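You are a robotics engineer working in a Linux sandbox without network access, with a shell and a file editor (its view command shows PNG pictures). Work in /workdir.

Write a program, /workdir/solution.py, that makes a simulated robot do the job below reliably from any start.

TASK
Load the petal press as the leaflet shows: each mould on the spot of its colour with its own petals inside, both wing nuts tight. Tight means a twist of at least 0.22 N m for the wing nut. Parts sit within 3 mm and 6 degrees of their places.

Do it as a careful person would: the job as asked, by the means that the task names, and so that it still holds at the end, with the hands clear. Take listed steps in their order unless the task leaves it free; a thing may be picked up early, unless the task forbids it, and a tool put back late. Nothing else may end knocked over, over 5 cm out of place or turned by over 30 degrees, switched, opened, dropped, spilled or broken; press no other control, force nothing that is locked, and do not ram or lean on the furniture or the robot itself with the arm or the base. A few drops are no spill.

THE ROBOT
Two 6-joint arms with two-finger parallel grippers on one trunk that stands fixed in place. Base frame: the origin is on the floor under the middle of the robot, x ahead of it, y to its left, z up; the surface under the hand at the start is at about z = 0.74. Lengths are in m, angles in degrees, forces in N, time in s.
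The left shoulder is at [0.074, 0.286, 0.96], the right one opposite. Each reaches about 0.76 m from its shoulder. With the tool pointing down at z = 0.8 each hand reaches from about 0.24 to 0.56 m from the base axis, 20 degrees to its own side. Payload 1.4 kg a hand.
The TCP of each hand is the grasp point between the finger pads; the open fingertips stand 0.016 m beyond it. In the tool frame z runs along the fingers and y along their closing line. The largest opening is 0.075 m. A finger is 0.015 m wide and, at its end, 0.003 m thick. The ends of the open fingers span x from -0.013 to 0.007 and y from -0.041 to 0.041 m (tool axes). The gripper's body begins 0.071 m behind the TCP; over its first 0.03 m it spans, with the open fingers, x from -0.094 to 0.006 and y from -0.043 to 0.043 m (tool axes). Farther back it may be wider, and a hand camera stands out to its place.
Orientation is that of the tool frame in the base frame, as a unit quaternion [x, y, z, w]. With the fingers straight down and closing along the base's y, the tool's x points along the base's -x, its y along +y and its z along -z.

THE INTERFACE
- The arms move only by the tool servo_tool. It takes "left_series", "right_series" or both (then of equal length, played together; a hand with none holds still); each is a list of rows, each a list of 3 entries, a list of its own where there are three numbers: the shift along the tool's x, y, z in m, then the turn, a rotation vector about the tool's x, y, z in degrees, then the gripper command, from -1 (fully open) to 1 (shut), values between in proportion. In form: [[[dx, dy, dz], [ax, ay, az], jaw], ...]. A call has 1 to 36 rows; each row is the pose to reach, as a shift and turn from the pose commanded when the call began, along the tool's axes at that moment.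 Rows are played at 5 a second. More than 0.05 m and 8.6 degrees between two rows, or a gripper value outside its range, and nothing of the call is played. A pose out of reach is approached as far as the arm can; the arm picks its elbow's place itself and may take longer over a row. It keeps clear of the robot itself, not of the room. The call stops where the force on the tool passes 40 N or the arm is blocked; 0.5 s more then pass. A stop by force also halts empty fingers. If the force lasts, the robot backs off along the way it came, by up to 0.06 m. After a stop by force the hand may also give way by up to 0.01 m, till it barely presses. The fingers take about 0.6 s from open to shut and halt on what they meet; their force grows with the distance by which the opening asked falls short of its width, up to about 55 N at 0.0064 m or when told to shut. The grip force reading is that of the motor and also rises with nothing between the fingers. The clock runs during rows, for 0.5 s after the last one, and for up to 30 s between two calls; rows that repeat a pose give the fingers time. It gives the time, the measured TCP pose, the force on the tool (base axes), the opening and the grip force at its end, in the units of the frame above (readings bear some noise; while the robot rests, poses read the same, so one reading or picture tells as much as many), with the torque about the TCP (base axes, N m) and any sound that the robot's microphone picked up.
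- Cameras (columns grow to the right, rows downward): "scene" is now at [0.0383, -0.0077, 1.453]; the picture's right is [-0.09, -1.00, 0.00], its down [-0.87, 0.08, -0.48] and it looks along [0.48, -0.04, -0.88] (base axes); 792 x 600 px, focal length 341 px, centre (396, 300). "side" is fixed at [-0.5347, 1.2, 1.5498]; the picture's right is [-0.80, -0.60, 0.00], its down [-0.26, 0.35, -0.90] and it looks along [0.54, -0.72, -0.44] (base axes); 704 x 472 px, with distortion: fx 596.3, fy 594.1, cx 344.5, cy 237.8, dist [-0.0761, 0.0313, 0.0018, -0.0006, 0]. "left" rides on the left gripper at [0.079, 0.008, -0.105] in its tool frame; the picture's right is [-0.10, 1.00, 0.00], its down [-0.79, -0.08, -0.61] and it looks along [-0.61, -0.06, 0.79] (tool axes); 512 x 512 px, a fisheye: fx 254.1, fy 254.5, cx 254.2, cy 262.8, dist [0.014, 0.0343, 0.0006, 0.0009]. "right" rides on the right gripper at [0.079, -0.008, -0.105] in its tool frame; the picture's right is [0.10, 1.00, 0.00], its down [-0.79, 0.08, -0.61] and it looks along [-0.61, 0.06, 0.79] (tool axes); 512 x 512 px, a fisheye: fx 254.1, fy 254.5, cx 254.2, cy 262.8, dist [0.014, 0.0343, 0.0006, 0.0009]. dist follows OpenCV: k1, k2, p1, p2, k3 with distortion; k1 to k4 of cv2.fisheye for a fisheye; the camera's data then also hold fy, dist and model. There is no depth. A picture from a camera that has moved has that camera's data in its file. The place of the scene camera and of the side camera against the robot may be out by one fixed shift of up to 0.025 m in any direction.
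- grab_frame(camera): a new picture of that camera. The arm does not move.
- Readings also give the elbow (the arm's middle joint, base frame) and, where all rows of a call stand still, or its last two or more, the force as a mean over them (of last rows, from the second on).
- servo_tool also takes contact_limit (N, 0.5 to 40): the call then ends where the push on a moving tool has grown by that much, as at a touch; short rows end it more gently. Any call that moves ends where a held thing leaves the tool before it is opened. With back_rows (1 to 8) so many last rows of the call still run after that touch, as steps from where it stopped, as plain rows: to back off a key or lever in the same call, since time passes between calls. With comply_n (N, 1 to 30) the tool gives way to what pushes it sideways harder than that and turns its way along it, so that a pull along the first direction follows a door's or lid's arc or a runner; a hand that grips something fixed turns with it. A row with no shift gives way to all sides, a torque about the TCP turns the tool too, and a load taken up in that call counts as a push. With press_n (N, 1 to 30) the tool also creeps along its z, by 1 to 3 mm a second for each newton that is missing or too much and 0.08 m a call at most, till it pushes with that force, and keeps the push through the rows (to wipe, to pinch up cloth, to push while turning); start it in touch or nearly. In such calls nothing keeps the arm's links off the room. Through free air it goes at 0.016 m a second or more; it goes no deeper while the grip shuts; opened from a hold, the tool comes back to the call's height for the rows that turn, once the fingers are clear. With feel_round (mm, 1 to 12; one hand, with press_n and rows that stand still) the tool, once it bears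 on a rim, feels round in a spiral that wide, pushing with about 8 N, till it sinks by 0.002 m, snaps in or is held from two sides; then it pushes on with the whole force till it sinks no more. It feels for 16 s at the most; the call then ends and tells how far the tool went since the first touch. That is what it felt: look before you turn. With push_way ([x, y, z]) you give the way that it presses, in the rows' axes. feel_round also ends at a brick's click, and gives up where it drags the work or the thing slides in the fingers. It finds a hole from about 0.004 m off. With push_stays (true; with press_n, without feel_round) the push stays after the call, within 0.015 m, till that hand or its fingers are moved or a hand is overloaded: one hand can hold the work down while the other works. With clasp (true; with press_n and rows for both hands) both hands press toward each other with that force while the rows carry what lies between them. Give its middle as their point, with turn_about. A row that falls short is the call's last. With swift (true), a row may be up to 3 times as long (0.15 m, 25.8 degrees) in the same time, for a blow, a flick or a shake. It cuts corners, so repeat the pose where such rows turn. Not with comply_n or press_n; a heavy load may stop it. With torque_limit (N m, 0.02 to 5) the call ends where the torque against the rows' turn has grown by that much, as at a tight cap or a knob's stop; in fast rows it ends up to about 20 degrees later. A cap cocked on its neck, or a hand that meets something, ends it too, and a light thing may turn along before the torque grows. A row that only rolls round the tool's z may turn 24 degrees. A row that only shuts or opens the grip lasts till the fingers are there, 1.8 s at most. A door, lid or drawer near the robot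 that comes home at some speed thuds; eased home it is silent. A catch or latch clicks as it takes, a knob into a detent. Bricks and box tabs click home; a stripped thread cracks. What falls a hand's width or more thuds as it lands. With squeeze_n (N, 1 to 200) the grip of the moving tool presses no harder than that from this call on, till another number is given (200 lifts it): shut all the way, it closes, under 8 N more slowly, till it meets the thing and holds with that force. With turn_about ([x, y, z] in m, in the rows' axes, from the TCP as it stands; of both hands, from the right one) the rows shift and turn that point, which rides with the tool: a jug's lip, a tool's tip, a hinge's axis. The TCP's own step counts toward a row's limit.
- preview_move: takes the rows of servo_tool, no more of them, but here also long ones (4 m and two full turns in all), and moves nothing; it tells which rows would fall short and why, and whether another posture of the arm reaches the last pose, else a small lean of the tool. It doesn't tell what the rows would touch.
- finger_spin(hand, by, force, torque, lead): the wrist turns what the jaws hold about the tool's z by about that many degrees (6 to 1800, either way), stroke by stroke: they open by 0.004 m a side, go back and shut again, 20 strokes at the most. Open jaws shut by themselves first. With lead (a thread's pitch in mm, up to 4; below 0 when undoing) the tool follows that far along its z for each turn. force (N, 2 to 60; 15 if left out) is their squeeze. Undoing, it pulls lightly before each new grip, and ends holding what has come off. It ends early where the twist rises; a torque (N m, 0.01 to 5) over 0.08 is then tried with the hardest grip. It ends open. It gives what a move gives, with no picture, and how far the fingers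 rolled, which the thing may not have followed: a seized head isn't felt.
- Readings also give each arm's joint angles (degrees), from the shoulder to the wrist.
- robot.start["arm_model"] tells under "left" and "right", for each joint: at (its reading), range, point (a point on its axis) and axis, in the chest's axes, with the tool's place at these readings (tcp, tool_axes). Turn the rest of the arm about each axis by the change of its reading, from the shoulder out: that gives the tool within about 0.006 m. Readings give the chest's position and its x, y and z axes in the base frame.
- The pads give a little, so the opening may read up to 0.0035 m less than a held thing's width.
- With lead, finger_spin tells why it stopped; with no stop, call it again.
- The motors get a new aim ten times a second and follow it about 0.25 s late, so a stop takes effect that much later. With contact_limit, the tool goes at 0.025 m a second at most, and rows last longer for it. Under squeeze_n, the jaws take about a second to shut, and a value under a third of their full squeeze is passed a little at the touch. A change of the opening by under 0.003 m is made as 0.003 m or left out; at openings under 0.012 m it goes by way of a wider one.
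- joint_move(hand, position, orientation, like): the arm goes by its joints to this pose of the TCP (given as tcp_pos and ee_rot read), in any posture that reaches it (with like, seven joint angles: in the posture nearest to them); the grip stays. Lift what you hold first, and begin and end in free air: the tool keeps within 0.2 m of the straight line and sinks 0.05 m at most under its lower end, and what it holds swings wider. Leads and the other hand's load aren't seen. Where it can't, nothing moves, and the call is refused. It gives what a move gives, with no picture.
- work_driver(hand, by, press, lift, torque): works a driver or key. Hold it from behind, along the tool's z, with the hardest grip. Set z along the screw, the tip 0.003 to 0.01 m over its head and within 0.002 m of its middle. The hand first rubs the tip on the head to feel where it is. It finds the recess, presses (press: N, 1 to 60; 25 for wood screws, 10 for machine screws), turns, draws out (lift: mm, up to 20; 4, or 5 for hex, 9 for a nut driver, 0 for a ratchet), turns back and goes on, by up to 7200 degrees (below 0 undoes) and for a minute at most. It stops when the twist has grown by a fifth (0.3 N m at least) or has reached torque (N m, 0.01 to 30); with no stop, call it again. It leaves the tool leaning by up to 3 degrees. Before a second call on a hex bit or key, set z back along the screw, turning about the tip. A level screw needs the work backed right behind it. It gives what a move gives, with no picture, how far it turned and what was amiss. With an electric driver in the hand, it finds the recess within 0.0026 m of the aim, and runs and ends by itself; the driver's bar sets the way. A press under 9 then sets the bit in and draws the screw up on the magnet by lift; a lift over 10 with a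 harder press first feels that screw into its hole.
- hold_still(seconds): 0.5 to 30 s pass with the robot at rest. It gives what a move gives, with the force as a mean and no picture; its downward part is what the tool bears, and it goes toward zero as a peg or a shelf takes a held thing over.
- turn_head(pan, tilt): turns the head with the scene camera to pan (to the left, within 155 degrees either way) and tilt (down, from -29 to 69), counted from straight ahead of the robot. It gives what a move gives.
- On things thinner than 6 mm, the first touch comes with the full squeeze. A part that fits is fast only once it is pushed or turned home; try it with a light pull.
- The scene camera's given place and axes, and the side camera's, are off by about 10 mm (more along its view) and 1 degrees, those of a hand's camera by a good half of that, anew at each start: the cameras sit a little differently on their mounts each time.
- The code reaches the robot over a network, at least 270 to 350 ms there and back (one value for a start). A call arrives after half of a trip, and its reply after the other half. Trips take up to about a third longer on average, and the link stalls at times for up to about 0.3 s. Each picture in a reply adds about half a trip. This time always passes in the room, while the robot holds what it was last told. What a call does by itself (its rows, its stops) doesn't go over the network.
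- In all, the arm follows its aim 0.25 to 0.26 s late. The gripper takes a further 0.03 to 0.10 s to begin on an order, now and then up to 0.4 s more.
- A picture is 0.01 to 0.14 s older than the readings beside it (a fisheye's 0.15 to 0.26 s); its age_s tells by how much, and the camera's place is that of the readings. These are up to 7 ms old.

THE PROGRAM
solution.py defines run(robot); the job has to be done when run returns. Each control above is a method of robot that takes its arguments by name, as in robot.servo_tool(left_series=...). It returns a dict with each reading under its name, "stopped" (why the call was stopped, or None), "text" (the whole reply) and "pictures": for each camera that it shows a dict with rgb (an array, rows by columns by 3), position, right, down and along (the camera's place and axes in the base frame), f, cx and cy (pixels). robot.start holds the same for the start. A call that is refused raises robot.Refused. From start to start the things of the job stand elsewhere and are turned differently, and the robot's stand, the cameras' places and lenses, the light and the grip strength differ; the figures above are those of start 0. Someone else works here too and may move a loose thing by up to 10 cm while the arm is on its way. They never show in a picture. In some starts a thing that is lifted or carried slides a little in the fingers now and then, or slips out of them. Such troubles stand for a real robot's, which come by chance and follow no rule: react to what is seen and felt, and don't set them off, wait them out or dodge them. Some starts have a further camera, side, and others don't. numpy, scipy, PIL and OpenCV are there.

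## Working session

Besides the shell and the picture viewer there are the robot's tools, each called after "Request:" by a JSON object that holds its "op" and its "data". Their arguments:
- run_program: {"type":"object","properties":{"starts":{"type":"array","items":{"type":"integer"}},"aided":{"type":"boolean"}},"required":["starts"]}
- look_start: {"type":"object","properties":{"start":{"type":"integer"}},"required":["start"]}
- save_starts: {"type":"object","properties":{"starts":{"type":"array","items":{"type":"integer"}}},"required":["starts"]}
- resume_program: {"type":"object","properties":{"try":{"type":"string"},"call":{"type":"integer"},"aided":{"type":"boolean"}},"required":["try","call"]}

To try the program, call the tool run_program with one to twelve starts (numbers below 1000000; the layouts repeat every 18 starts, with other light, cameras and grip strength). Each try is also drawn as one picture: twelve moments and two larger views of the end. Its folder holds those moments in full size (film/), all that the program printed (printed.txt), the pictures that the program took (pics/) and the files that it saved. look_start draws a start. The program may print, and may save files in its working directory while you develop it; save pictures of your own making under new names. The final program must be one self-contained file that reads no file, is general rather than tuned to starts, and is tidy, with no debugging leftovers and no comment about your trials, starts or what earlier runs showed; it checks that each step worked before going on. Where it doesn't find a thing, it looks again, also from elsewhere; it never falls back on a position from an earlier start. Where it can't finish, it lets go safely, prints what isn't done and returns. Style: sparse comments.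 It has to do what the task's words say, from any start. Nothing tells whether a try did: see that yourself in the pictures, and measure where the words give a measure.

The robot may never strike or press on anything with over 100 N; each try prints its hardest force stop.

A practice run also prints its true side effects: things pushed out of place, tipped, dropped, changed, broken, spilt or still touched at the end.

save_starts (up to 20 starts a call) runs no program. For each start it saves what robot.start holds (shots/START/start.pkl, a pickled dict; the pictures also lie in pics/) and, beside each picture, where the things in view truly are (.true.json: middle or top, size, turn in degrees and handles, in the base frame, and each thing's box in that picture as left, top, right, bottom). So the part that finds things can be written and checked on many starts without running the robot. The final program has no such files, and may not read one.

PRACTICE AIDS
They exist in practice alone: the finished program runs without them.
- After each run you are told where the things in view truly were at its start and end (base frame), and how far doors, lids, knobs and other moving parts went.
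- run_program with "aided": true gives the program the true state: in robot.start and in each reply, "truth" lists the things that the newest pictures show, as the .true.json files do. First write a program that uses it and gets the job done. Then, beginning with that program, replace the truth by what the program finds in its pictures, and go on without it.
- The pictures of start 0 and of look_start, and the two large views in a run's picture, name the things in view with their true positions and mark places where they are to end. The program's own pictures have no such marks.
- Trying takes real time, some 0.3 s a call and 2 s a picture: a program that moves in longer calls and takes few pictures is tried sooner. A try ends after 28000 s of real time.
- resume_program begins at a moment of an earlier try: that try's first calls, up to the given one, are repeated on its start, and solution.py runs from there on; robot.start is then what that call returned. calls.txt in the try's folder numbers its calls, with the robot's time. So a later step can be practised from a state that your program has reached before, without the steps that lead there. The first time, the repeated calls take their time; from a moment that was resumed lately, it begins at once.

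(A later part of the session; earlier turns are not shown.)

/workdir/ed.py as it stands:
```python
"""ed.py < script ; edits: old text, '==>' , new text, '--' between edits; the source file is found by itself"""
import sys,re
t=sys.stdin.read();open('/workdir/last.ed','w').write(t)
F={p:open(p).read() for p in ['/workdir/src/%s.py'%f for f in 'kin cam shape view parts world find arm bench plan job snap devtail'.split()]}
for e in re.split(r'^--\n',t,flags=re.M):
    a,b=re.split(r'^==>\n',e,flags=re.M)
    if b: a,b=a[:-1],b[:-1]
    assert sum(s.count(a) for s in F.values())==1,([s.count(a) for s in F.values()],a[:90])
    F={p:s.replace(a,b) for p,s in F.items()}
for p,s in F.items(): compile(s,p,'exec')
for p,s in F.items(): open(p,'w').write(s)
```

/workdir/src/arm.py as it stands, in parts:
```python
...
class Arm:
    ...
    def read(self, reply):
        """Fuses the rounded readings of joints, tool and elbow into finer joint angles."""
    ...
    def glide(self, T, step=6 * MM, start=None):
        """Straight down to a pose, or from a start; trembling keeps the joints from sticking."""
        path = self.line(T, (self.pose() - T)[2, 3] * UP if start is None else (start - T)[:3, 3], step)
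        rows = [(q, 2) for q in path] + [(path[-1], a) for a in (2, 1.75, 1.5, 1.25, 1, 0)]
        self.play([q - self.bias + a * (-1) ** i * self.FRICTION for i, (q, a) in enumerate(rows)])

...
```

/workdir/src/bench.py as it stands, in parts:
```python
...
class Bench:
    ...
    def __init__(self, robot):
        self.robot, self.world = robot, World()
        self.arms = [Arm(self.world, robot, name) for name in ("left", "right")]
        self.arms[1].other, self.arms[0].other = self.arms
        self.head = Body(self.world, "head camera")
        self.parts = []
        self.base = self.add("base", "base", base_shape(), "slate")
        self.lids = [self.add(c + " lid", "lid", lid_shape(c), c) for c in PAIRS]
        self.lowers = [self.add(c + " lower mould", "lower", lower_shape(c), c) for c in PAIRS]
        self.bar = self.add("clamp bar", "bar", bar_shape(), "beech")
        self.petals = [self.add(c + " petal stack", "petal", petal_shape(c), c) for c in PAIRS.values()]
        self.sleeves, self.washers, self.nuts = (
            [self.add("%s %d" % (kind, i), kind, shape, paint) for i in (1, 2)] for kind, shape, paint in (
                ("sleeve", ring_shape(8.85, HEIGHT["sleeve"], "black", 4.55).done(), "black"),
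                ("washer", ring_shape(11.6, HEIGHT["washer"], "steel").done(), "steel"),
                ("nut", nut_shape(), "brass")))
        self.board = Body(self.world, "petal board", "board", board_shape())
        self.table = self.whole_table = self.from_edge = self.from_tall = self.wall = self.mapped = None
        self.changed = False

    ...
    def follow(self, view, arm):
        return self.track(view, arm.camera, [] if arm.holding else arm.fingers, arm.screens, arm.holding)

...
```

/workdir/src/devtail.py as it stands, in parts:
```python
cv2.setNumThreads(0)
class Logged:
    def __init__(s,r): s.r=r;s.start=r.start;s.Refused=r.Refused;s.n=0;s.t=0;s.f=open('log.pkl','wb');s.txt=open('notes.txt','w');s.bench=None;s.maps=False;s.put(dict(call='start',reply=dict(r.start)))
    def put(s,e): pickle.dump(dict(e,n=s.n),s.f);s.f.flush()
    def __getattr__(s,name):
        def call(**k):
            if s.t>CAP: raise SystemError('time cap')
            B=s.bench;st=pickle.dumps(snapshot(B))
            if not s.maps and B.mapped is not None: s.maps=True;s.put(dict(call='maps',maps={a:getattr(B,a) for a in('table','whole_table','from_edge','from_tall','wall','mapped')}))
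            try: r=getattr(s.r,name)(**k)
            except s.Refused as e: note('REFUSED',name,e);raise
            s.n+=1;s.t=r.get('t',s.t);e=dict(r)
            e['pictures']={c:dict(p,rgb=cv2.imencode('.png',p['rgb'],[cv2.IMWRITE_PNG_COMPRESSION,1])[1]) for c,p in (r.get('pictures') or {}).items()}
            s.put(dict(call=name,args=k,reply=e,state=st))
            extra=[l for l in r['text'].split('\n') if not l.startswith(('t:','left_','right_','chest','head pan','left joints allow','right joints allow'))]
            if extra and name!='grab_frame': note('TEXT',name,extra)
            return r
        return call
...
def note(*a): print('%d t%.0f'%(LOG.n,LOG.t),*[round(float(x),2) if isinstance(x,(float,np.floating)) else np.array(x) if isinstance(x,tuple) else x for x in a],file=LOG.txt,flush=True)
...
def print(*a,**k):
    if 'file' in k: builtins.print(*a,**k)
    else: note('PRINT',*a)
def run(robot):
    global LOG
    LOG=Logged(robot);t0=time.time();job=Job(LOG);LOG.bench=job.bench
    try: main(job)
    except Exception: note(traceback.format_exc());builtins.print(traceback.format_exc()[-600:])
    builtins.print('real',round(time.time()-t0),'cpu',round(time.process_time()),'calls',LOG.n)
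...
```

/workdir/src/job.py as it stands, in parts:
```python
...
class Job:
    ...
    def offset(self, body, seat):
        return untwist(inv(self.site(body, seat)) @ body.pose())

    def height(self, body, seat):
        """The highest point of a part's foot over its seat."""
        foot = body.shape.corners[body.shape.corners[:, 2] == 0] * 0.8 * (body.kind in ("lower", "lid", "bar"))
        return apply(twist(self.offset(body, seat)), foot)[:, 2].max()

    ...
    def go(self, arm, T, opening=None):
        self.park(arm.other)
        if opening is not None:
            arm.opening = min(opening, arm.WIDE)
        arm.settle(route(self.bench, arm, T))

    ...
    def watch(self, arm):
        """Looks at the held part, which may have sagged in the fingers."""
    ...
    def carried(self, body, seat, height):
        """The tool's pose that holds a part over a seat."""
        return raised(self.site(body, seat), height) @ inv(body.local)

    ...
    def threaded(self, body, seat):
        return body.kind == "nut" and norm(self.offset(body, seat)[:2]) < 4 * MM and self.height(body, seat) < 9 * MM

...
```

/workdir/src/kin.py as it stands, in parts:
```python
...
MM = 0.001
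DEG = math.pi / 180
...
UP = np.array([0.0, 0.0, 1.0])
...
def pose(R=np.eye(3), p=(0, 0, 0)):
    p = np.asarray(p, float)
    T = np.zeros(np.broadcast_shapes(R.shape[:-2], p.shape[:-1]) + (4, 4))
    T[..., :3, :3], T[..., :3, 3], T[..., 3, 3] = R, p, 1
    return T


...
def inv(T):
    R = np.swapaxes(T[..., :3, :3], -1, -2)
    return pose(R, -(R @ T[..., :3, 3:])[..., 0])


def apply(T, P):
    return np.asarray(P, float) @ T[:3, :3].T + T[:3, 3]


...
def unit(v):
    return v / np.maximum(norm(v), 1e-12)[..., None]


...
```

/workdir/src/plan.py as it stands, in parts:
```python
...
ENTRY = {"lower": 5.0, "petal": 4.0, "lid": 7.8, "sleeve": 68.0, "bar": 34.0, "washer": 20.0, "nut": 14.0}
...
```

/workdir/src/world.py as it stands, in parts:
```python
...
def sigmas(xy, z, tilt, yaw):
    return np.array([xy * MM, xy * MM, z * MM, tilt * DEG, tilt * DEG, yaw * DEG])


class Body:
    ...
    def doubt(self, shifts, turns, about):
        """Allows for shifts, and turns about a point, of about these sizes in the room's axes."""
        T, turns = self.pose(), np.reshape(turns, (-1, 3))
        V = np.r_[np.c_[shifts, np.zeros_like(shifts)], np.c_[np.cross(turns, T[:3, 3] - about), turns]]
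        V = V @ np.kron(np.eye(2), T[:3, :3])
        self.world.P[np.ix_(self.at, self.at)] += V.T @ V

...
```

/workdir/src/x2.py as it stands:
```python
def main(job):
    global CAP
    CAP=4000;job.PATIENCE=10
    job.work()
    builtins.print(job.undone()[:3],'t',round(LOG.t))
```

```bash
cd /workdir && python ed.py <<'E'
        spread[by_hue] += self.HUE * ((b[:, :, None] * b[:, None])[by_hue] + self.GREY ** 2)
==>
        spread[by_hue] += 0.3 * ((b[:, :, None] * b[:, None])[by_hue] + self.GREY ** 2)
--
    HUE, GREY = 0.3, 150
    DIMMEST = 0.4
    SWELL = 8.0
==>
    DIMMEST, GREY, SWELL = 0.4, 150, 8.0
--
            note("regain", body.support)
            body.doubt([3 * MM * UP, 1.5 * MM * x], [5 * DEG * y, 2 * DEG * UP], pads)
            self.bench.follow(view, arm)
==>
            note("regain", body.support)
            before, support = (body.local, self.world.P.copy()), body.support
            body.doubt([3 * MM * UP, 1.5 * MM * x], [5 * DEG * y, 2 * DEG * UP], pads)
            self.bench.follow(view, arm)
            if support > 0.25 and body.support < support + 0.08:
                body.local, self.world.P = before
--
    def offer(self, arm, stack, seat, aim, attempt):
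        """Brings a petal stack onto the rim of its hollow, from where it drops in when let go."""
        entry = ENTRY["petal"] * MM
        arm.glide(self.carried(stack, aim, entry - 2.5 * MM), 2 * MM)
        self.watch(arm)
        off, sight = self.offset(stack, seat), apply(inv(stack.pose()), arm.camera.pose()[:3, 3])
        off[:3] -= sight / sight[2] * (off[2] - np.clip(off[2], entry - 1.5 * MM, entry))
==>
    def landing(self, arm, body, seat):
        """Where a held part has come down. A petal stack's distance from the camera follows from the rim's height."""
        off = self.offset(body, seat)
        if body.kind == "petal":
            entry, sight = ENTRY["petal"] * MM, unit(apply(inv(body.pose()), arm.camera.pose()[:3, 3]))
            off[:3] -= sight / max(sight[2], 0.3) * (off[2] - np.clip(off[2], entry - 1.5 * MM, entry))
        return off

    def offer(self, arm, stack, seat, aim, attempt):
        """Brings a petal stack onto the rim of its hollow, from where it drops in when let go."""
        arm.glide(self.carried(stack, aim, (ENTRY["petal"] - 2.5) * MM), 2 * MM)
        self.watch(arm)
        off = self.landing(arm, stack, seat)
--
            learnt += np.clip(aside - self.offset(body, seat), -sigmas(2, 0, 0, 1), sigmas(2, 0, 0, 1)) / 3.5
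==>
            learnt += np.clip(aside - self.landing(arm, body, seat), -sigmas(2, 0, 0, 1), sigmas(2, 0, 0, 1)) / 3.5
E
grep -h "PECK.*petal\|INSPECT\|nudged" runs/019*/notes.txt | sed 's/ petal stack//' | cut -d' ' -f3- | awk '{ if ($1=="PECK") last=$0; else if ($1=="INSPECT") { if (last!="") print last; last=""; print "      " $0 } else print "      " $0 }' | cut -c1-90 | head -150
```

```text
PECK red 1 slid [-0.4  0.6  3.6] [ 0.1 -0.1 -0. ] [ 8.1  0.4 17.2]
      INSPECT red 0.78 0.96 [-0.1  0.2  0.1] [-0.3  0.3  0.2]
PECK pink 1 slid [-0.6  1.2  4. ] [0.1 0.3 0.4] [17.4  0.9 12.7]
      INSPECT pink 0.98 1.0 [-0.6  0.5  0.3] [-0.3 -0.   0.2]
PECK purple 2 slid [0.1 1.1 2.8] [ 0.   0.1 -0.1] [ 1.5  0.4 19.2]
      INSPECT purple 0.83 0.89 [0.2 0.2 0.2] [-0.6  0.4  0.7]
PECK orange 2 slid [0.3 0.4 3.9] [ 0.3 -0.  -0.4] [ 3.3  0.4 17. ]
      INSPECT orange 1.0 0.86 [-0.1  0.3  0.3] [0.3 0.1 0. ]
PECK red 2 slid [-0.2  0.5  3.9] [ 0.2  0.1 -0.3] [ 7.5  0.3 16.6]
      INSPECT red 0.74 0.83 [ 0.1  0.2 -0.3] [-0.5 -0.1  0.5]
PECK purple 0 slid [0.3 1.3 3.9] [-0.1 -0.1  0. ] [ 0.3  0.5 18.4]
      INSPECT purple 0.8 0.82 [ 0.7 -0.1  0. ] [-0.4  0.8  0.6]
PECK orange 2 slid [-0.6  1.2  4. ] [0.3 0.2 0.1] [ 7.8  0.4 15.7]
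      INSPECT orange 0.77 0.98 [-0.3  0.8  0.3] [0.7 0.8 0.7]
PECK pink 1 slid [0.9 0.9 3.6] [ 1.2 -0.1  0.1] [17.9  0.7 11.9]
      INSPECT pink 0.87 0.99 [-0.4  0.7 -0.1] [-0.3 -0.  -0.5]
PECK red 2 slid [-0.3 -0.3  4. ] [0.3 0.2 0.2] [ 6.8  0.5 16.9]
      INSPECT red 0.69 0.91 [ 0.1 -0.1  0.1] [-0.7  0.2  0.3]
PECK purple 0 slid [-0.8  1.   3.6] [ 0.1  0.1 -0.1] [ 3.1  0.5 19.3]
      INSPECT purple 0.91 0.92 [ 0.2  0.  -0.2] [-0.7 -0.3 -1.9]
PECK pink 5 slid [ 0.4 -0.6  4. ] [-0.6  0.1  0.1] [14.8 -0.1 13.1]
      INSPECT pink 0.75 0.95 [ 0.2 -1.3  1.5] [-4.6  0.3  1. ]
      nudged [ 0 -1] [0.2 0.9 1.8]
      INSPECT pink 0.95 0.99 [ 1.  -1.4  0.3] [-0.6  0.3  0.6]
PECK orange 1 slid [-1. -1.  4.] [ 0.1  0.5 -0. ] [ 3.   0.3 18.9]
      INSPECT orange 0.9 0.88 [-1.1 -0.6  2.4] [-1.3  4.5 -0.4]
      nudged [-1  0] [0.5 0.8 1.4]
      INSPECT orange 0.83 0.75 [ 1.7 -0.5  0. ] [0.5 0.4 0.4]
PECK red 2 slid [-0.9 -1.1  4. ] [ 0.2  0.5 -0. ] [ 5.1  0.3 16.4]
      INSPECT red 0.96 1.0 [-0.6 -1.4  2. ] [-4.5  4.   0.2]
      nudged [ 0 -1] [-0.1  1.2  1.3]
      INSPECT red 0.8 0.85 [ 0.5 -0.5 -0.1] [-0.5  0.1  1. ]
PECK purple 3 slid [0.4 0.7 4. ] [ 0.3 -0.1  0. ] [-2.3  0.5 17.7]
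      INSPECT purple 0.89 0.9 [ 0.7 -0.  -0.1] [-0.6 -0.3 -0. ]
PECK orange 0 slid [-1.3  0.6  4. ] [0.2 0.2 0.2] [ 8.8  0.3 16.2]
      INSPECT orange 0.77 0.98 [-0.8  0.3  0. ] [-0.1  0.5  0.6]
PECK pink 4 slid [-0.3  1.   4. ] [0.  0.6 0. ] [18.6  0.8 10.1]
      INSPECT pink 0.9 0.95 [-0.8  0.7 -0.5] [-0.5  0.  -0.4]
PECK orange 2 slid [-0.9  0.5  4. ] [0.4 0.3 0.4] [10.5  0.5 16.1]
      INSPECT orange 0.83 0.98 [-0.4 -0.1  0.1] [0.1 0.8 0.2]
PECK red 3 slid [1.3 0.8 3.9] [ 0.3  0.1 -0.1] [10.5  0.6 15.7]
      INSPECT red 0.87 0.81 [-0.3  1.9  2.4] [6.6 2.2 0.8]
      nudged [0 1] [ 2.9  0.1 -0. ]
      INSPECT red 0.93 0.88 [ 0.7 -1.2 -0.3] [-0.4 -0.1 -0.8]
PECK pink 0 slid [-1.   0.8  3.7] [1.4 0.2 0.5] [18.9  0.1 10.4]
      INSPECT pink 0.61 0.9 [-0.6  0.8  1.2] [2.6 5.6 0.9]
      nudged [-1  0] [ 0.5  2.  -0. ]
      INSPECT pink 1.0 0.97 [ 1.  -0.6 -0.5] [-0.2  0.3 -1.1]
PECK purple 3 slid [-0.4  1.2  4. ] [ 0.6  0.5 -0.2] [ 2.8  0.9 18.8]
      INSPECT purple 0.91 0.86 [-0.4  1.4  1.8] [2.6 4.2 0.8]
      nudged [0 1] [2.3 0.7 1.1]
      INSPECT purple 0.93 0.82 [-0.5 -1.6  0.2] [-0.6  0.4  1.2]
PECK purple 1 slid [-0.6  0.7  3.5] [0.1 0.3 0.1] [-1.5  0.8 19.7]
      INSPECT purple 0.93 0.94 [-0.1  0.1  0.3] [-1.1 -0.1  1.2]
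PECK red 0 slid [-0.2  1.2  4. ] [ 0.   0.3 -0.1] [ 8.4  0.5 16.9]
      INSPECT red 0.89 0.98 [ 0.1  0.8 -0.3] [-0.4 -0.2 -0.1]
PECK pink 1 slid [-0.9  1.2  4. ] [ 0.5  0.3 -0.3] [14.6  0.5 13.5]
      INSPECT pink 0.74 0.97 [-1.1  1.8  2. ] [5.2 2.9 0.6]
      nudged [0 1] [-0.1  1.5 -0.7]
      INSPECT pink 0.43 0.19 [  2.6 -10.2   8.3] [-4.4 -7.8  6.4]
PECK pink 1 slid [0.3 0.5 4. ] [ 0.1 -2.   0.2] [ 7.5  0.1 17.4]
      INSPECT pink 0.78 0.91 [2.9 2.  4.1] [-0.   0.6 -2.4]
      nudged [1 0] [ 0.7 -1.  -0.1]
      INSPECT pink 0.98 1.0 [-0.7 -0.2 -0.1] [-0.4 -0.   0.7]
PECK orange 1 slid [0.5 1.3 4. ] [ 0.2  0.2 -0. ] [ 9.5  0.3 15.5]
      INSPECT orange 0.92 0.86 [ 0.6  0.4 -0.1] [0.4 0.3 1.3]
PECK purple 1 slid [0.2 0.9 2.5] [-4.4  0.   0.6] [ 1.1  0.5 20.1]
      INSPECT purple 0.67 0.57 [0.1 2.3 2.2] [3.3 1.8 4.6]
      nudged [0 1] [2.7 0.  1.7]
      INSPECT purple 0.91 0.82 [ 0.8 -1.7  0.2] [-0.2  0.2  0.1]
PECK red 2 slid [-0.2  0.6  4. ] [0.3 0.2 0. ] [ 8.8  0.  16.1]
      INSPECT red 0.83 0.93 [ 0.6  0.4 -0.3] [-0.1  0.1  0.7]
PECK orange 1 slid [-0.3  1.2  3.4] [ 0.6 -0.1 -0. ] [11.   0.4 15.1]
      INSPECT orange 0.94 0.98 [-0.1  1.4 -0.2] [0.8 0.  0.4]
PECK pink 0 slid [0.3 1.2 4. ] [ 2.2 -0.1 -0.3] [17.2 -0.1 12.6]
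      INSPECT pink 0.96 0.96 [ 0.1  0.1 -0.2] [-0.2  0.2 -0.4]
PECK red 1 slid [-0.3  1.2  4. ] [ 0.4  0.3 -0.1] [ 7.5  0.5 17.1]
      INSPECT red 0.71 0.93 [-0.1  0.2 -0. ] [-0.2  0.2  0.4]
PECK purple 1 slid [-0.4  0.4  3.3] [ 0.   0.1 -0.1] [ 1.1  0.7 19.7]
      INSPECT purple 0.8 0.95 [-0.2 -0.6  0.2] [-0.2  0.4 -0.3]
PECK orange 3 slid [0.9 0.1 4. ] [ 0.   0.1 -0.1] [ 8.7  0.5 15.2]
      INSPECT orange 0.89 0.96 [0.2 0.2 2.2] [-3.4 -4.7  1. ]
      nudged [1 0] [ 0.2 -0.5  1.6]
      INSPECT orange 0.87 0.98 [-0.8  0.9  0.3] [0.5 1.2 1.4]
PECK pink 3 slid [-0.5  1.7  4. ] [ 0.1  0.4 -0.1] [16.8  1.  11.2]
      INSPECT pink 0.93 0.95 [ 0.1 -0.4  0.2] [-0.5 -0.1 -0. ]
PECK red 2 slid [0.4 0.8 2.9] [ 1.4  0.3 -0.1] [ 6.7  0.3 17.6]
      INSPECT red 1.0 0.98 [0.3 0.8 0. ] [-0.1 -0.2  0.1]
PECK purple 0 slid [ 0.8 -0.1  4. ] [ 0.1 -0.2 -0.2] [ 0.2  0.4 18.8]
      INSPECT purple 0.79 0.81 [ 0.8 -0.7 -0.2] [-0.6 -0.  -0.3]
PECK orange 4 slid [-0.6  0.7  4. ] [0.7 0.1 0.1] [ 9.1  0.3 15.5]
      INSPECT orange 0.75 0.98 [-0.2  0.4  0.1] [0.8 0.7 0.5]
PECK pink 4 slid [0.6 0.3 4. ] [-0.1  0.1  0. ] [16.1 -0.5 12.6]
      INSPECT pink 0.93 0.97 [ 0.5  0.  -0.7] [0. 0. 0.]
PECK purple 1 slid [-1.   0.7  3.3] [0.2 0.2 0.1] [-0.9  0.7 18.8]
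      INSPECT purple 0.92 0.73 [-0.3  0.4  1.3] [2.  2.1 0.1]
      nudged [0 1] [ 1.1 -0.1  0.7]
      INSPECT purple 1.0 0.91 [-0.4 -1.6 -0.2] [ 0.   0.1 -1. ]
PECK red 2 slid [-0.7  1.7  4. ] [0.3 0.3 0. ] [ 7.2 -0.1 17.8]
      INSPECT red 0.91 0.98 [ 0.2  0.3 -0.2] [-0.1  0.1  0.3]
PECK orange 1 slid [-1.2  1.4  4. ] [0.1 0.3 0.1] [ 8.9  0.4 15.6]
      INSPECT orange 0.86 0.98 [ 0.3  0.5 -0.1] [0.3 0.5 0.5]
PECK pink 6 slid [0.5 1.1 4. ] [-2.5 -0.2 -0.2] [18.   1.2 10.4]
      INSPECT pink 0.78 0.93 [-0.2  1.4  1.2] [-1.5 -6.9 -1.4]
      nudged [1 0] [1.8 2.5 3. ]
      INSPECT pink 0.83 0.99 [ 0.4  1.1 -0.6] [-0.2  0.2  0.8]
PECK purple 3 slid [-0.4  1.7  4. ] [ 0.1  0.3 -0.2] [ 2.6  0.7 18.8]
      INSPECT purple 0.84 0.96 [-0.2  0.4 -0.2] [-0.3 -0.2  0.3]
PECK orange 2 slid [-1.4  1.3  4. ] [0.2 0.5 0.4] [ 7.8  0.6 15.6]
      INSPECT orange 0.79 0.96 [-1.3  1.6  2.5] [5.5 3.6 0.8]
      nudged [0 1] [ 4.2  0.2 -0.4]
      INSPECT orange 0.97 0.81 [-0.8 -0.5  0.4] [0.3 1.2 0.1]
PECK red 2 slid [ 0.2 -0.9  4. ] [0.4 0.1 0. ] [ 8.7  0.7 15.5]
      INSPECT red 0.58 0.67 [ 0.4 -2.4  2.5] [-5.8 -3.  -0.8]
      nudged [ 0 -1] [-0.1  0.6  2.7]
      INSPECT red 0.96 0.91 [ 0.2 -0.1 -0.3] [-0.4 -0.5 -0.3]
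PECK pink 1 slid [-1.  1.  4.] [ 1.5  1.1 -0. ] [ 7.4  0.6 16.5]
      INSPECT pink 0.72 0.77 [-0.8  2.3  2.6] [5.5 2.6 2. ]
      nudged [0 1] [4.2 1.3 4.1]
      INSPECT pink 0.97 0.88 [-0.4 -1.4  0. ] [-0.4  0.   1.5]
PECK purple 0 slid [0.9 0.1 4. ] [ 0.2 -0.2 -0.1] [-0.2  0.4 19.1]
      INSPECT purple 0.86 0.84 [ 0.2 -0.4  0. ] [ 0.1 -0.4 -0.3]
PECK red 2 slid [0.6 0.5 4. ] [0.2 0.2 0.1] [ 5.5  0.3 17.5]
      INSPECT red 0.84 0.8 [ 0.6  0.  -0.5] [-0.3 -0.1  0.2]
PECK pink 0 slid [-0.7  1.4  3.6] [-0.7  0.4  0.2] [17.3  0.  13.5]
      INSPECT pink 0.96 0.96 [-1.3  2.1  2. ] [5.2 1.3 0.9]
      nudged [0 1] [ 3.4  0.2 -1.7]
      INSPECT pink 0.97 0.76 [-0.5 -1.3 -0.5] [-0.4 -0.5 -1.3]
PECK orange 2 slid [-0.7  1.   4. ] [0.9 0.3 0.1] [14.9  0.3 14.5]
      INSPECT orange 0.95 0.96 [-0.4  1.3  0.1] [0.6 0.1 0.7]
```

```bash
cd /workdir && python ed.py <<'E'
        except Trouble:
            if arm.width > 8 * MM and not self.threaded(body, seat):
==>
        except Exception:
            if arm.width > 8 * MM and not self.threaded(body, seat):
--
            except (Trouble, self.robot.Refused) as trouble:
                print(trouble)
                upset = True
==>
            except Exception as trouble:
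                print(trouble)
                upset = True
--
        except (Trouble, self.robot.Refused) as trouble:
            print(trouble)
        print("Not
==>
        except Exception as trouble:
            print(trouble)
        print("Not
E
python - <<'E'
p='/workdir/src/devtail.py';s=open(p).read()
s=s.replace("raise SystemError('time cap')","raise Cap('time cap')").replace("class Logged:","class Cap(BaseException): pass\nclass Logged:")
s=s.replace("    else: note('PRINT',*a)","    else:\n        note('PRINT',*a)\n        if isinstance(a[0],Exception) and not isinstance(a[0],Trouble): note('BUG',traceback.format_exc());builtins.print('BUG',repr(a[0])[:150])")
s=s.replace("    except Exception: note(traceback.format_exc())","    except (Exception,Cap): note(traceback.format_exc())")
open(p,'w').write(s)
E
./build.sh x2.py && timeout 400 python mock.py 2 | tail -3; cat src/arm.py src/plan.py
```

```text
== 2 0 73 s {'rows': 7244, 'gap': (3.0, 'blue lid'), 'mid': (35.0, 'white lid')} [13, 24]
    blu:l34/7x yel:l8/8> whi:l0/12> whi:l28/8x tea:l44/15x> tea:r15/6x pin:r34/6 whi:l28/5x yel:l0/7x> blu:l0/12x> blu:r-20/8 tea:l34/12> tea:r22/5 cla:r28/6 was:r34/6 nut:r39/8 Wr14/190 Wl34/120


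# ---------------------------------------------------------------- the arms

class Trouble(Exception):
    """A step did not work out; the caller looks again and tries anew."""


class Arm:
    """Works in true poses: the differences from the motors' readings are learnt from the hand's pictures."""
    FRICTION = np.radians([0.22, 0.7, -0.55, 0.65, 0.55, 0.42])
    STIFFNESS = np.array([80, 80, 80, 10, 10, 10.0])
    SHAKE = [a * (-1) ** i for i, a in enumerate(np.linspace(3, 1, 10))] + [0]
    OFFSET, PLAY, TOOL, ROOT, SAG = slice(0, 6), slice(6, 12), slice(12, 18), slice(18, 21), slice(21, 25)
    FINGERS = [(side, finger_shape(side), finger_shape(side, 1.0)) for side in (1, -1)]
    SKIN = np.array([2.1, 0.2, -4]) * MM
    PALM = palm_shape()
    WIDE = 0.075

    def __init__(self, world, robot, name):
        self.world, self.robot, self.name = world, robot, name
        self.chain = Chain(1 if name == "left" else -1)
        self.ready, self.rest = (np.radians([swing * self.chain.side, -5, 110, 75, 0, 0]) for swing in (0, 75))
        self.at = world.claim(self, 25)
        self.theta = np.zeros(25)
        world.reset(self.at, np.r_[np.radians([0.7, 0.9, 1.2, 2.4, 1.8, 1.6] + [0.13] * 6), sigmas(0.7, 1.2, 0.4, 0.4),
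                                   0.012, 0.005, 0.005, np.radians([0.6, 0.8, 1, 0.4])])
        self.bias = np.zeros(6)
        self.opening, self.holding, self.parked, self.other = self.WIDE, None, False, None
        self.camera = Body(world, name + " camera")
        self.fingers = [Body(world, "finger", "finger", shape) for _, shape, _ in self.FINGERS]
        self.screens = [(f[2], finger) for f, finger in zip(self.FINGERS, self.fingers)] + [(self.PALM, self)]
        self.q = self.goal = self.chain.joints(robot.start[name + "_joint angles"])
        self.read(robot.start)
        mount = inv(self.chain.fk(self.q)) @ camera_pose(robot.start["pictures"][name])
        self.camera.put(self.pose() @ mount, sigmas(4.5, 4.5, 0.4, 0.4), self)

    def errors(self, q, theta):
        fore = q[..., 1] + q[..., 2]
        load = np.stack([np.sin(q[..., 1]) + 0.75 * np.sin(fore) - 1.1, np.sin(fore) - 0.8,
                         np.sin(fore + q[..., 3]), np.sin(q[..., 4])], -1)
        error = np.zeros_like(q) + theta[self.OFFSET] + theta[self.PLAY]
        error[..., 1:5] += load * theta[self.SAG]
        return error

    def pose(self, x=None, q=None):
        theta = self.theta if x is None else self.theta + x[self.at]
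        q = self.q if q is None else q
        return shifted(self.chain.fk(q + self.errors(q, theta)) @ twist(theta[self.TOOL]), theta[self.ROOT])

    def link(self):
        J, R = self.chain.jacobian(self.q + self.errors(self.q, self.theta)), self.pose()[:3, :3]
        own = J @ np.array([self.errors(self.q, e) for e in np.eye(25)]).T
        own[:, self.TOOL] = np.kron(np.eye(2), R)
        own[:3, self.ROOT] = np.eye(3)
        L = np.zeros((6, len(self.world.P)))
        L[:, self.at] = own
        return L

    def absorb(self, x):
        self.theta += x[self.at]

    def solve(self, T):
        """The readings at which the tool truly has these poses, and their margin to the joints' limits."""
        q = self.chain.ik(shifted(T, -self.theta[self.ROOT]) @ inv(twist(self.theta[self.TOOL])))[0]
        q = q - self.errors(q - self.errors(q, self.theta), self.theta)
        return q, self.chain.margin(q)

    def near(self, T, margin=2 * DEG):
        """Joint angles for a pose, leant and drawn in as little as the arm's reach asks."""
        out = unit((T[:3, 3] - self.chain.root) * (1, 1, 0))
        steps = grid(np.radians(np.arange(-30, 42, 1.5)), np.arange(0, 0.2, 0.01))
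        steps = steps[np.argsort(abs(steps[:, 0]) + 12 * steps[:, 1], kind="stable")]
        leans = Rotation.from_rotvec(steps[:, :1] * np.cross(out, UP)).as_matrix()
        q, room = self.solve(pose(leans @ T[:3, :3], T[:3, 3] - steps[:, 1:] * out))
        q[:, 5] = np.clip(q[:, 5], self.chain.LOW[5] + 1.01 * margin, self.chain.HIGH[5] - 1.01 * margin)
        fits = np.nonzero(self.chain.margin(q) >= margin)[0]
        if not len(fits):
            raise Trouble("out of reach")
        return q[fits[0]]

    def read(self, reply):
        """Fuses the rounded readings of joints, tool and elbow into finer joint angles."""
        self.reply, name = reply, self.name
        q = self.chain.joints(reply[name + "_joint angles"])
        T, points, axes = self.chain.frames(q)
        J, elbow = self.chain.jacobian(q), np.zeros((3, 6))
        elbow[:, :2] = np.cross(axes[:2], points[2] - points[:2]).T
        turn = rotvec(Rotation.from_quat(reply[name + "_ee_rot"]).as_matrix() @ T[:3, :3].T)
        A = np.r_[np.eye(6) / 5, J[:3], J[3:] / 8, elbow / 2]
        b = np.r_[np.zeros(6), reply[name + "_tcp_pos"] - T[:3, 3], turn / 8, (reply[name + "_elbow"] - points[2]) / 2]
        q = q + np.linalg.lstsq(A, b, rcond=None)[0]
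        travel, self.q = norm(q - self.q), q
        self.world.fade(self.at[self.PLAY], 0.7 * math.exp(-travel / 0.3), 0.13 * DEG)
        self.world.loosen(self.at[self.ROOT], 0.3 * MM * math.sqrt(travel))
        self.width = reply[name + "_width"]
        for (side, _, _), finger in zip(self.FINGERS, self.fingers):
            finger.put(self.pose() @ pose(p=self.SKIN + (0, side * self.width / 2, 0)), 1e-5 + np.eye(6)[1] * 1e-4, self)

    def anchor(self, q):
        """A move by the joints, after which the commanded pose is known exactly."""
        T = self.chain.fk(q)
        try:
            reply = self.robot.joint_move(hand=self.name, position=T[:3, 3].tolist(),
                                          orientation=Rotation.from_matrix(T[:3, :3]).as_quat().tolist(),
                                          like=self.chain.reading(q))
        except self.robot.Refused:
            return False
        self.arrive(reply, q)
        return True

    def arrive(self, reply, goal):
        """After a stop, both arms are commanded to where they stand."""
        self.read(reply)
        self.goal = goal
        if reply["stopped"]:
            self.other.read(reply)
            self.goal, self.other.goal = self.q, self.other.q
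            raise Trouble("the %s arm %s" % (self.name, reply["stopped"]))

    def play(self, path, pace=0.04, **options):
        """Runs through joint poses; an entry may be a (pose, opening) pair."""
        steps, last = [], self.goal
        for entry in path:
            q, self.opening = entry if isinstance(entry, tuple) else (entry, self.opening)
            for n in range(1, 500):
                qs = np.linspace(last, q, n + 1)
                Ts = np.array([self.chain.fk(v) for v in qs])
                D = inv(Ts[:-1]) @ Ts[1:]
                if norm(D[:, :3, 3]).max() < pace and norm(rotvec(D[:, :3, :3])).max() < 8.3 * DEG:
                    break
            steps += [(v, T, self.opening) for v, T in zip(qs[1:], Ts[1:])]
            last = q
        self.parked = False
        for k in range(0, len(steps), 36):
            start, rows = inv(self.chain.fk(self.goal)), []
            for _, T, opening in steps[k:k + 36]:
                x = untwist(start @ T)
                rows.append([x[:3].tolist(), np.degrees(x[3:]).tolist(), float(np.clip(1 - 2 * opening / self.WIDE, -1, 1))])
            reply = self.robot.servo_tool(**{self.name + "_series": rows}, **options)
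            self.arrive(reply, steps[k + len(rows) - 1][0])
            if "out of reach" in reply["text"]:
                self.anchor(self.q)

    def settle(self, path):
        """Ends a move by rocking the joints out of their friction, so that they come to rest where they should."""
        self.play([q - self.bias for q in path + [path[-1] + a * self.FRICTION for a in self.SHAKE]])
        note("rest", np.degrees(self.q - path[-1]), (self.pose() - self.pose(q=path[-1]))[:3, 3] / MM)
        self.bias += 0.35 * np.clip(self.q - path[-1], -0.5 * DEG, 0.5 * DEG)

    def line(self, T, back, step):
        return [self.near(shifted(T, s * back), 0.0) for s in np.linspace(1, 0, int(norm(back) / step) + 3)[1:]]

    def glide(self, T, step=6 * MM, start=None):
        """Straight down to a pose, or from a start; trembling keeps the joints from sticking."""
        path = self.line(T, (self.pose() - T)[2, 3] * UP if start is None else (start - T)[:3, 3], step)
        rows = [(q, 2) for q in path] + [(path[-1], a) for a in (2, 1.75, 1.5, 1.25, 1, 0)]
        self.play([q - self.bias + a * (-1) ** i * self.FRICTION for i, (q, a) in enumerate(rows)])

    def press(self, T, step, force):
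        """Steadily down to a pose, with a light push at the end."""
        path = self.led(self.line(T, (self.pose() - T)[2, 3] * UP, step))
        self.play(path + [path[-1] + self.strain(path[-1], T[:3, 3], force * s) for s in (0, 0.5, 1)])

    def rise(self, height):
        path = self.led(self.line(raised(self.pose(), height), -height * UP, 6 * MM))
        self.play(path + path[-1:])

    def jaws(self, opening, **options):
        """Opens or shuts the fingers with the arm slack where it stands."""
        self.play([self.q - self.bias] * 2 + [(self.q - self.bias, opening)] * 3, **options)

    def rates(self, q, point):
        """The twist of a point that rides on the tool, per unit of each joint."""
        return lever(self.chain.jacobian(q + self.errors(q, self.theta)), self.pose(q=q)[:3, 3], point)

    def strain(self, q, point, force, torque=0.0):
        """How far the soft joints have to be aimed beyond q to press down and to twist about the vertical."""
        return self.rates(q, point).T @ (0, 0, -force, 0, 0, torque) / self.STIFFNESS

    def led(self, path):
        """Aims each joint ahead by its friction, so that a steady move follows the path."""
        speed = np.gradient(np.array([self.q, *path]), axis=0)[1:]
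        return list(path + abs(self.FRICTION) * np.clip(speed / (0.08 * DEG), -1, 1) - self.bias)


# ---------------------------------------------------------------- choosing grips and ways

# In mm: the fingertips over a part's foot, its seat over the plate, and where it starts to engage over its seat.
TIP_HEIGHT = {"lower": 7.5, "petal": 0.8, "lid": 3.5, "sleeve": 20.0, "bar": 3.0, "washer": 0.8, "nut": 1.8}
SEAT = {"lower": 0.0, "petal": 12.0, "lid": 19.0, "sleeve": 0.0, "bar": 34.0, "washer": 48.0, "nut": 54.0}
ENTRY = {"lower": 5.0, "petal": 4.0, "lid": 7.8, "sleeve": 68.0, "bar": 34.0, "washer": 20.0, "nut": 14.0}
LEANS = np.radians([-42, -36, -28, -20, -10, 0, 8, 15, 22, 28, 34, 39, 44, 48])
HUB, WINGS = 16.0, 37.5


class Grip:
    """The tool's pose on a part: the fingers close level, and lean about their closing line.
    A rough grip, askew or banked, only serves to fetch a part from an awkward place."""

    def __init__(self, body, lean, turn, width, cost=0.0, centre=(0, 0), askew=0.0, bank=0.0):
        half, tip = (FRONT - BACK) / 2, max(TIP_HEIGHT[body.kind], 0.5 + (width / 2 + 4) * math.sin(abs(bank)))
        overlap = HEIGHT[body.kind] - tip
        R = rot_axis(1, -lean) @ DOWN
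        along = np.clip(2 * half * math.sin(lean) / overlap, -1, 1) * (half - 2.5) - 2.5 * (body.kind == "sleeve")
        G = pose(R, -R @ ((FRONT + BACK) / 2 + along, 0, TIP - overlap / 3) * MM)
        G[2, 3] -= apply(G, TIPS)[:, 2].min()
        place = flat(centre[0] * MM, centre[1] * MM, tip * MM, turn)
        self.pose = place @ pose(rot_axis(2, askew) @ rot_axis(0, bank)) @ G
        slant = askew * (body.kind != "nut")
        self.square = place @ pose(rot_axis(2, askew - slant)) @ G
        self.lean, self.cost, self.rough, self.narrowest = lean, cost, abs(askew) + 2 * abs(bank), width * MM
        self.width = (width / math.cos(slant) / math.cos(bank) + 19 * abs(slant) + overlap * abs(bank)) * MM


class Pinch:
    """A grip on a fallen part: the fingers close along a line through it, given in the room's axes."""
    cost, rough = 0.0, 0.01

    def __init__(self, body, lean, across, point, width):
        ahead = unit(np.cross(UP, across))
        R = np.c_[ahead, across, np.cross(ahead, across)] @ rot_axis(1, -lean)
        G = pose(R, point - R @ ((FRONT + BACK) / 2, 0, TIP - 3) * MM)
        tips = apply(G, grid((FRONT, BACK), (-width / 2 - 4, width / 2 + 4), [TIP]) * MM)
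        self.pose = self.square = inv(body.pose()) @ raised(G, max(0, TABLE + 1.5 * MM - tips[:, 2].min()))
        self.lean, self.width, self.narrowest = lean, width * MM, 0.85 * width * MM


def pinches_of(body):
    lines = [(T @ flat(x * MM, y * MM, 0.6 * HEIGHT[body.kind] * MM, turn), width)
             for T in twins(body, body.pose()) for turn, width, _, (x, y) in holds_of(body)]
    for turn in (math.pi / 2, -math.pi / 2):
        if body.kind == "nut":
            lines.append((body.pose() @ flat(0, 0, 16.5 * MM, turn), WINGS))
        elif body.kind == "sleeve":
            lines.append((body.pose() @ pose(rot_axis(0, turn), body.shape.middle), HEIGHT["sleeve"]))
    return [Pinch(body, lean, unit(T[:3, 1] * (1, 1, body.kind != "nut")), T[:3, 3], width)
            for T, width in lines for lean in LEANS if abs(T[2, 1]) < (0.3 if body.kind in ROUND else 0.72)]


def holds_of(body):
    """Where the fingers may take a part: turn, width, cost and centre."""
    if body.kind in (*ROUND, "nut"):
        return [(0, {"sleeve": 17.5, "washer": 23.2, "nut": HUB}[body.kind], 0, (0, 0))]
    if body.kind == "bar":
        return [(0, 32, abs(x + 15) / 40, (x, 0)) for x in (0, -20, -45)]
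    outline = PETALS[body.paint] if body.kind == "petal" else MOULD
    width, length = np.ptp(outline, axis=0)
    waist = outline[outline[:, 0].argmax(), 1] if body.kind == "petal" else -2
    return [(k * math.pi / 2, *((width, 0.7, (0, waist)) if k % 2 else (length, 0, (0, 0)))) for k in range(4)]


def rough_holds_of(body):
    holds = holds_of(body) + [(math.pi / 2, WINGS, 0, (0, 0))] * (body.kind == "nut")
    skews = (-26, -17, -8, 1, 9, 17, 26) if body.kind in ("lower", "lid", "nut") else (0,)
    banks = {"sleeve": (-24, -12, 12, 24), "washer": (-7, 7), "petal": (), "bar": ()}.get(body.kind, (-9, 0, 9))
    return [(*hold, a * DEG, b * DEG) for hold in holds for a in skews for b in banks
            if abs(a) < 20 or hold[1] in (HUB, 44)]


def twins(body, T, seated=False):
    """The poses that look the same, or serve the same on the press."""
    count = 24 if body.kind in ROUND or (seated and body.kind == "nut") else 2 if body.kind in ("bar", "nut") else 1
    return T @ pose(rot_axis(2, np.arange(count) * 2 * math.pi / count))


def hand_balls():
    """Balls that cover the hand: centres, radii and the finger that each rides on."""
    rows = [(*p, 0.05 * d, side) for side in (1, -1) for d in (0, 4, 9, 16, 27, 42, 60, 80)
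            for p in finger_section(d, side, 0, 3 + d // 16)[0 if d in (0, 27) else 3 + d // 16:]]
    rows += [(-90, side * y, -59, 7, side) for side in (1, -1) for y in (7, 24)]
    rows += [(*p, 11, 0) for p in grid(np.linspace(-86, 0, 6), np.linspace(-38, 38, 5), [-78])]
    rows += [(*p, 11, 0) for p in grid((-86, 0), (-45, 45), [-105])]
    rows += [(*p, 14, 0) for p in grid((70, 92), (-16, 0, 16), (-120, -100))]
    rows = np.array(rows, float)
    return rows[:, :3] * MM, rows[:, 3] * MM, rows[:, 4]


class Room:
    """Distances to everything but one part; the hand comes straight down, so only the gap sideways counts."""
    POINTS, RADII, SIDES = hand_balls()
    WRIST = np.array([(*p, 15) for p in grid((45, 92), (-19, 19), (-19, 32))] + [(0, 0, 0, 42), (0, 0, 74, 48)]) * MM
    FINGER = finger_shape(1)
    AMPLE = 20 * MM
    ROBOT_FRONT = 0.168

    def __init__(self, bench, without=(), floor=TABLE, berth=0.009):
        self.bench, self.floor, self.berth, self.blocks, self.posts = bench, floor, berth, [], np.zeros((0, 4))
        for shape, T in solids(b for b in (*bench.parts, bench.board) if b not in without):
            for _, corners, _ in shape.solids:
                P = apply(T, corners)
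                self.blocks.append((P[:, :2].min(0), P.max(0), ConvexHull(P[:, :2]).equations))
                radius = np.ptp(P[:, :2], axis=0).max() / 2
                if radius < 5 * MM:
                    heights = np.arange(P[:, 2].max(), P[:, 2].min(), -15 * MM)
                    self.posts = np.r_[self.posts, [(*P[:, :2].mean(0), z, radius) for z in heights]]

    def gaps(self, P, radii):
        bench = self.bench
        wall = bench.on_map(P) @ bench.wall[:3] + bench.wall[3] - 6 * MM
        leaflet = bench.from_leaflets(P) - radii
        leaflet = np.maximum(leaflet - self.berth, 0.4 * MM + leaflet / 10) + radii
        gap = np.minimum.reduce([leaflet, wall, P[..., 0] - self.ROBOT_FRONT])
        low = P[..., 2] - radii
        gap[low < self.floor] = -0.05
        least, most = P.reshape(-1, 3).min(0) - 0.03, P.reshape(-1, 3).max(0) + 0.03
        for lo, hi, sides in self.blocks:
            if (hi > least).all() and (lo < most[:2]).all():
                near = (low < hi[2]) & (abs(P[..., :2] - (lo + hi[:2]) / 2) < (hi[:2] - lo) / 2 + 0.03).all(-1)
                gap[near] = np.minimum(gap[near], (P[near][:, :2] @ sides[:, :2].T + sides[:, 2]).max(-1))
        return np.minimum((gap - radii).min(-1), self.AMPLE)

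    def hand(self, arm, T, opening):
        half = (np.zeros(len(T)) + opening)[:, None] / 2
        P = self.POINTS + (half * self.SIDES)[..., None] * (0, 1, 0)
        P = np.concatenate([apply_each(T, P), apply_each(arm.chain.wrist(T), self.WRIST[:, :3])], 1)
        posts = apply_each(inv(T), self.posts[:, :3])
        posts[..., 1] = abs(posts[..., 1]) - half
        return np.minimum(self.gaps(P, np.r_[self.RADII, self.WRIST[:, 3]]),
                          (self.FINGER.gap(posts) - self.posts[:, 3]).min(1, initial=self.AMPLE))

    def part(self, body, T):
        return self.gaps(apply_each(T, body.shape.rows[::4, :3]) + 0.2 * MM * UP, 0.0)

    def laden(self, arm, T):
        if arm.holding is None:
            return self.hand(arm, T, max(arm.width, arm.opening))
        return np.minimum(self.hand(arm, T, arm.width), self.part(arm.holding, T @ arm.holding.local))


def paced(path):
    """The same way in steps small enough for the soft joints to keep to it."""
    rows = np.r_[0, np.cumsum((abs(np.diff(path, axis=0)) / np.radians([2.4, 2, 3.5, 4, 5, 7])).max(1))]
    steps = np.linspace(0, rows[-1], int(rows[-1]) + 2)[1:]
    return list(np.transpose([np.interp(steps, rows, joint) for joint in np.transpose(path)]))


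def route(bench, arm, T):
    """Joint poses that lead to T as low and as straight as is safe."""
    q0, q1 = arm.ready if arm.parked else arm.q, arm.near(T)
    start = arm.pose(q=q0)
    n = int(max(norm((T - start)[:3, 3]) / 0.035, norm(untwist(inv(start) @ T)[3:]) / 0.13, abs(q1 - q0)[5] / 0.2))
    arc = np.linspace(0, math.pi, 3 * n + 3)
    shares = (1 - np.cos(arc)) / 2
    line = np.array([pose(arm.pose(q=q0 + s * (q1 - q0))[:3, :3], (start + s * (T - start))[:3, 3]) for s in shares])
    narrow, wide = (Room(bench, [arm.holding], TABLE + 0.015 * (n > 1), berth) for berth in (-0.005, 0.02))
    dip, lifts, ways = 0.034 if norm((T - start)[:2, 3]) > 0.06 else 0.018, np.arange(0, 0.14, 0.009), []
    for bulge in (0, -0.03, 0.03, -0.06, 0.06, -0.1, -0.15):
        way = shifted(line, np.outer(np.minimum(1, 1.25 * np.sin(arc)), (bulge, 0, 0)))
        gap = narrow.laden(arm, np.concatenate([raised(way, h - dip) for h in lifts]))
        merit = gap.reshape(len(lifts), -1) - 0.02 * lifts[:, None]
        z = maximum_filter1d(way[:, 2, 3] + lifts[merit.argmax(0)], 3)
        way[:, 2, 3] = np.minimum(np.maximum.accumulate(z), np.maximum.accumulate(z[::-1])[::-1])
        path = [arm.near(P, 4 * DEG) for P in way]
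        lack = wide.AMPLE - wide.laden(arm, np.array([raised(arm.pose(q=q), -6 * MM) for q in path]))
        ways.append((norm(lack ** 2) / wide.AMPLE + 0.02 * abs(bulge), path))
        if lack.max() < 2 * MM or n == 0:
            break
    return [arm.ready] * arm.parked + paced([q0, *min(ways, key=lambda w: w[0])[1], q1])


def best_of(costs):
    return np.unravel_index(costs.argmin(), costs.shape)


Move = namedtuple("Move", "cost body arm grip start end final")


class Planner:
    DETOUR = 3.0

    def __init__(self, bench, body, failures=(), holds=None):
        self.bench, self.body, self.room = bench, body, Room(bench, [body])
        self.failures = [move for move in failures if move.body is body]
        self.use([Grip(body, lean, *hold) for hold in holds or holds_of(body) for lean in LEANS])

    def use(self, grips):
        self.grips, self.G = grips, np.array([g.pose for g in grips])
        self.widths, self.leans, self.extra, self.rough = np.array([(g.width, g.lean, g.cost, g.rough) for g in grips]).T

    def costs(self, arm, poses, seating=False, check=True):
        """The cost of each grip (columns) on the part at each pose (rows)."""
        T = poses[:, None] @ self.G
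        rise = (ENTRY[self.body.kind] * seating + 6) * MM
        q, margin = arm.solve(T)
        margin = np.minimum(margin, arm.solve(shifted(T, rise * UP))[1])
        lean = np.where(self.leans > 0, self.leans, -0.8 * self.leans) / DEG
        cost = (lean / (20 if seating else 30)) ** 2 + (5 * DEG / np.maximum(margin, DEG)) ** 2
        cost += (14 / np.maximum(q[..., 2] / DEG - 20, 1)) ** 2
        cost += np.where(self.rough > 0, np.inf if seating else 2 + 6 * self.rough, seating * self.extra)
        for move in self.failures:
            cost += (move.arm is arm) * np.exp(-4 * np.square(self.G - move.grip.pose).sum((1, 2)))
        cost[margin < 2 * DEG] = np.inf
        i, k = np.nonzero(cost < np.inf)
        if check and len(i):
            spares = [3] if seating else [9] if self.body.parent is None else [9, 0]
            sunken = self.body.kind == "petal" and (seating or self.body.parent is not None)
            T = raised(T[i, k], (6 if sunken else 2.5) * MM)
            gap = np.min([self.room.hand(arm, T, self.widths[k] + s * MM) for s in spares], 0)
            cost[i, k] += np.where(gap > 0.3 * MM, 8 * MM / (0.5 * MM + np.maximum(gap, 0)), np.inf)
        return cost

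    def spots(self):
        """Free level places on the table, for a change of grip or of hand."""
        P = grid(np.arange(0.24, 0.58, 0.02), np.arange(-0.48, 0.45, 0.02), [TABLE + 0.5 * MM])
        reach = min(norm(self.body.shape.corners[:, :2]).max(), 0.035)
        free = self.bench.from_edge[cell_of(self.bench.on_map(P))] > reach + 8 * MM
        P = P[free & (self.room.gaps(P[:, None] + at(np.r_[circle(reach), circle(reach / 2)], 0), 0.0) > 4 * MM)]
        return pose(rot_axis(2, np.arange(12) * math.pi / 6), P[:, None] * (1, 1, 0) + TABLE * UP)

    def both(self, poses, **options):
        return np.array([self.costs(arm, poses, **options) for arm in self.bench.arms])

    def plan(self, seat):
        """The best move to the seat, or else to a place from which the seat is easier to reach."""
        if self.body.fallen():
            return self.righting()
        body, starts, ends = self.body, twins(self.body, self.body.pose()), twins(self.body, seat, True)
        picks = self.both(starts)
        if picks.min() > 5:
            self.use(self.grips + [Grip(body, lean, *hold) for hold in rough_holds_of(body) for lean in LEANS])
            picks = self.both(starts)
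        places = self.both(ends, seating=True)
        if body.kind == "nut":
            places = np.max([np.roll(places, k, 1) for k in range(5)], 0)
        starts, picks = starts[picks.argmin(1)], picks.min(1)
        ends, places = ends[places.argmin(1)], places.min(1)
        a, k = best_of(picks + places)
        move = Move(picks[a, k] + places[a, k], body, self.bench.arms[a], self.grips[k], starts[a, k], ends[a, k], True)
        if move.cost > picks.min() + places.min() + self.DETOUR + 1:
            keep = np.union1d(np.argsort(picks.min(0))[:24], np.argsort(places.min(0))[:16])
            self.use([self.grips[k] for k in keep])
            move = self.detour(starts[:, keep], picks[:, keep], places[:, keep], move)
        return move

    def detour(self, starts, picks, places, best):
        spots = self.spots().reshape(-1, 4, 4)
        if not len(spots):
            return best
        rough = self.both(spots, check=False)
        put, take = ((rough + c[:, None]).min((0, 2)) for c in (picks, places))
        alike, again = min(12, len(twins(self.body, spots[0]))), places.min() + 3 * self.DETOUR
        take = np.tile(take.reshape(len(spots) // 12, alike, -1).min(1), alike).ravel()
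        hope = put + np.minimum(take, again) + self.DETOUR
        for n in np.argsort(hope)[[k * (k + 6) // 4 for k in range(40) if k * (k + 6) // 4 < len(hope)]]:
            if hope[n] + 1 >= best.cost:
                break
            if self.room.part(self.body, spots[n, None])[0] < 4 * MM:
                continue
            costs = self.both(twins(self.body, spots[n]))
            a, k = best_of(picks + costs[:, 0])
            cost = picks[a, k] + costs[a, 0, k] + min((places + costs.min(1)).min(), again) + self.DETOUR
            if cost < best.cost:
                best = Move(cost, self.body, self.bench.arms[a], self.grips[k], starts[a, k], spots[n], False)
        return best

    def righting(self):
        """The best move that sets a fallen part on its foot, or else on its side, or else somewhere more open."""
        body, start, spots = self.body, self.body.pose(), self.spots()
        self.use(pinches_of(body))
        picks, spots = self.both(start[None]), spots[::len(spots) // 40 + 1].reshape(-1, 4, 4)
        axis, angle = unit(np.cross(start[2, :3], UP)), tilt_of(start)
        tilts = [axis * a * DEG for a in (0, 8, 15, 24, 32)[:3 if body.kind == "sleeve" else 5]]
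        tilts += [(0, math.pi / 2, 0), (0, -math.pi / 2, 0)] * (angle > 140 * DEG) + [axis * angle] * (angle > 70 * DEG)
        best, onward = Move(np.inf, body, None, None, start, start, False), np.inf
        for tilt in tilts:
            if len(spots) and best.cost > picks.min() + 4 + 20 * norm(tilt):
                ends = spots @ resting(body.shape, tilt)
                costs = self.both(ends) + 20 * norm(tilt)
                if norm(tilt) < 45 * DEG:
                    onward = np.minimum(onward, costs.min((0, 1)))
                else:
                    costs += np.minimum(costs + onward, 80).min((0, 2), keepdims=True)
                costs += picks + 5 * norm((ends - start)[:, None, :3, 3])
                a, n, k = best_of(costs)
                if costs[a, n, k] < best.cost:
                    best = Move(costs[a, n, k], body, self.bench.arms[a], self.grips[k], start, ends[n], False)
        return best

    def sweep(self):
        """The arm, the lean and the span of headings in which a nut on its stud can best be turned."""
        headings = np.radians(np.arange(-180, 181, 5))
        poses = pose(rot_axis(2, headings), self.body.pose()[:3, 3])
        runs = np.array([self.costs(arm, poses) < 6 for arm in self.bench.arms], int)
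        for i in range(1, len(headings)):
            runs[:, i] *= runs[:, i - 1] + 1
        a, i, k = best_of(25 * abs(self.leans - 15 * DEG) - np.minimum(runs, 39) - 0.01 * runs)
        if runs[a, i, k] < 12:
            raise Trouble("found no way to turn " + self.body.name)
        spare = max(0, runs[a, i, k] - 39) * 2.5 * DEG
        return self.bench.arms[a], self.leans[k], headings[i - runs[a, i, k] + 1] + spare, headings[i] - spare
```

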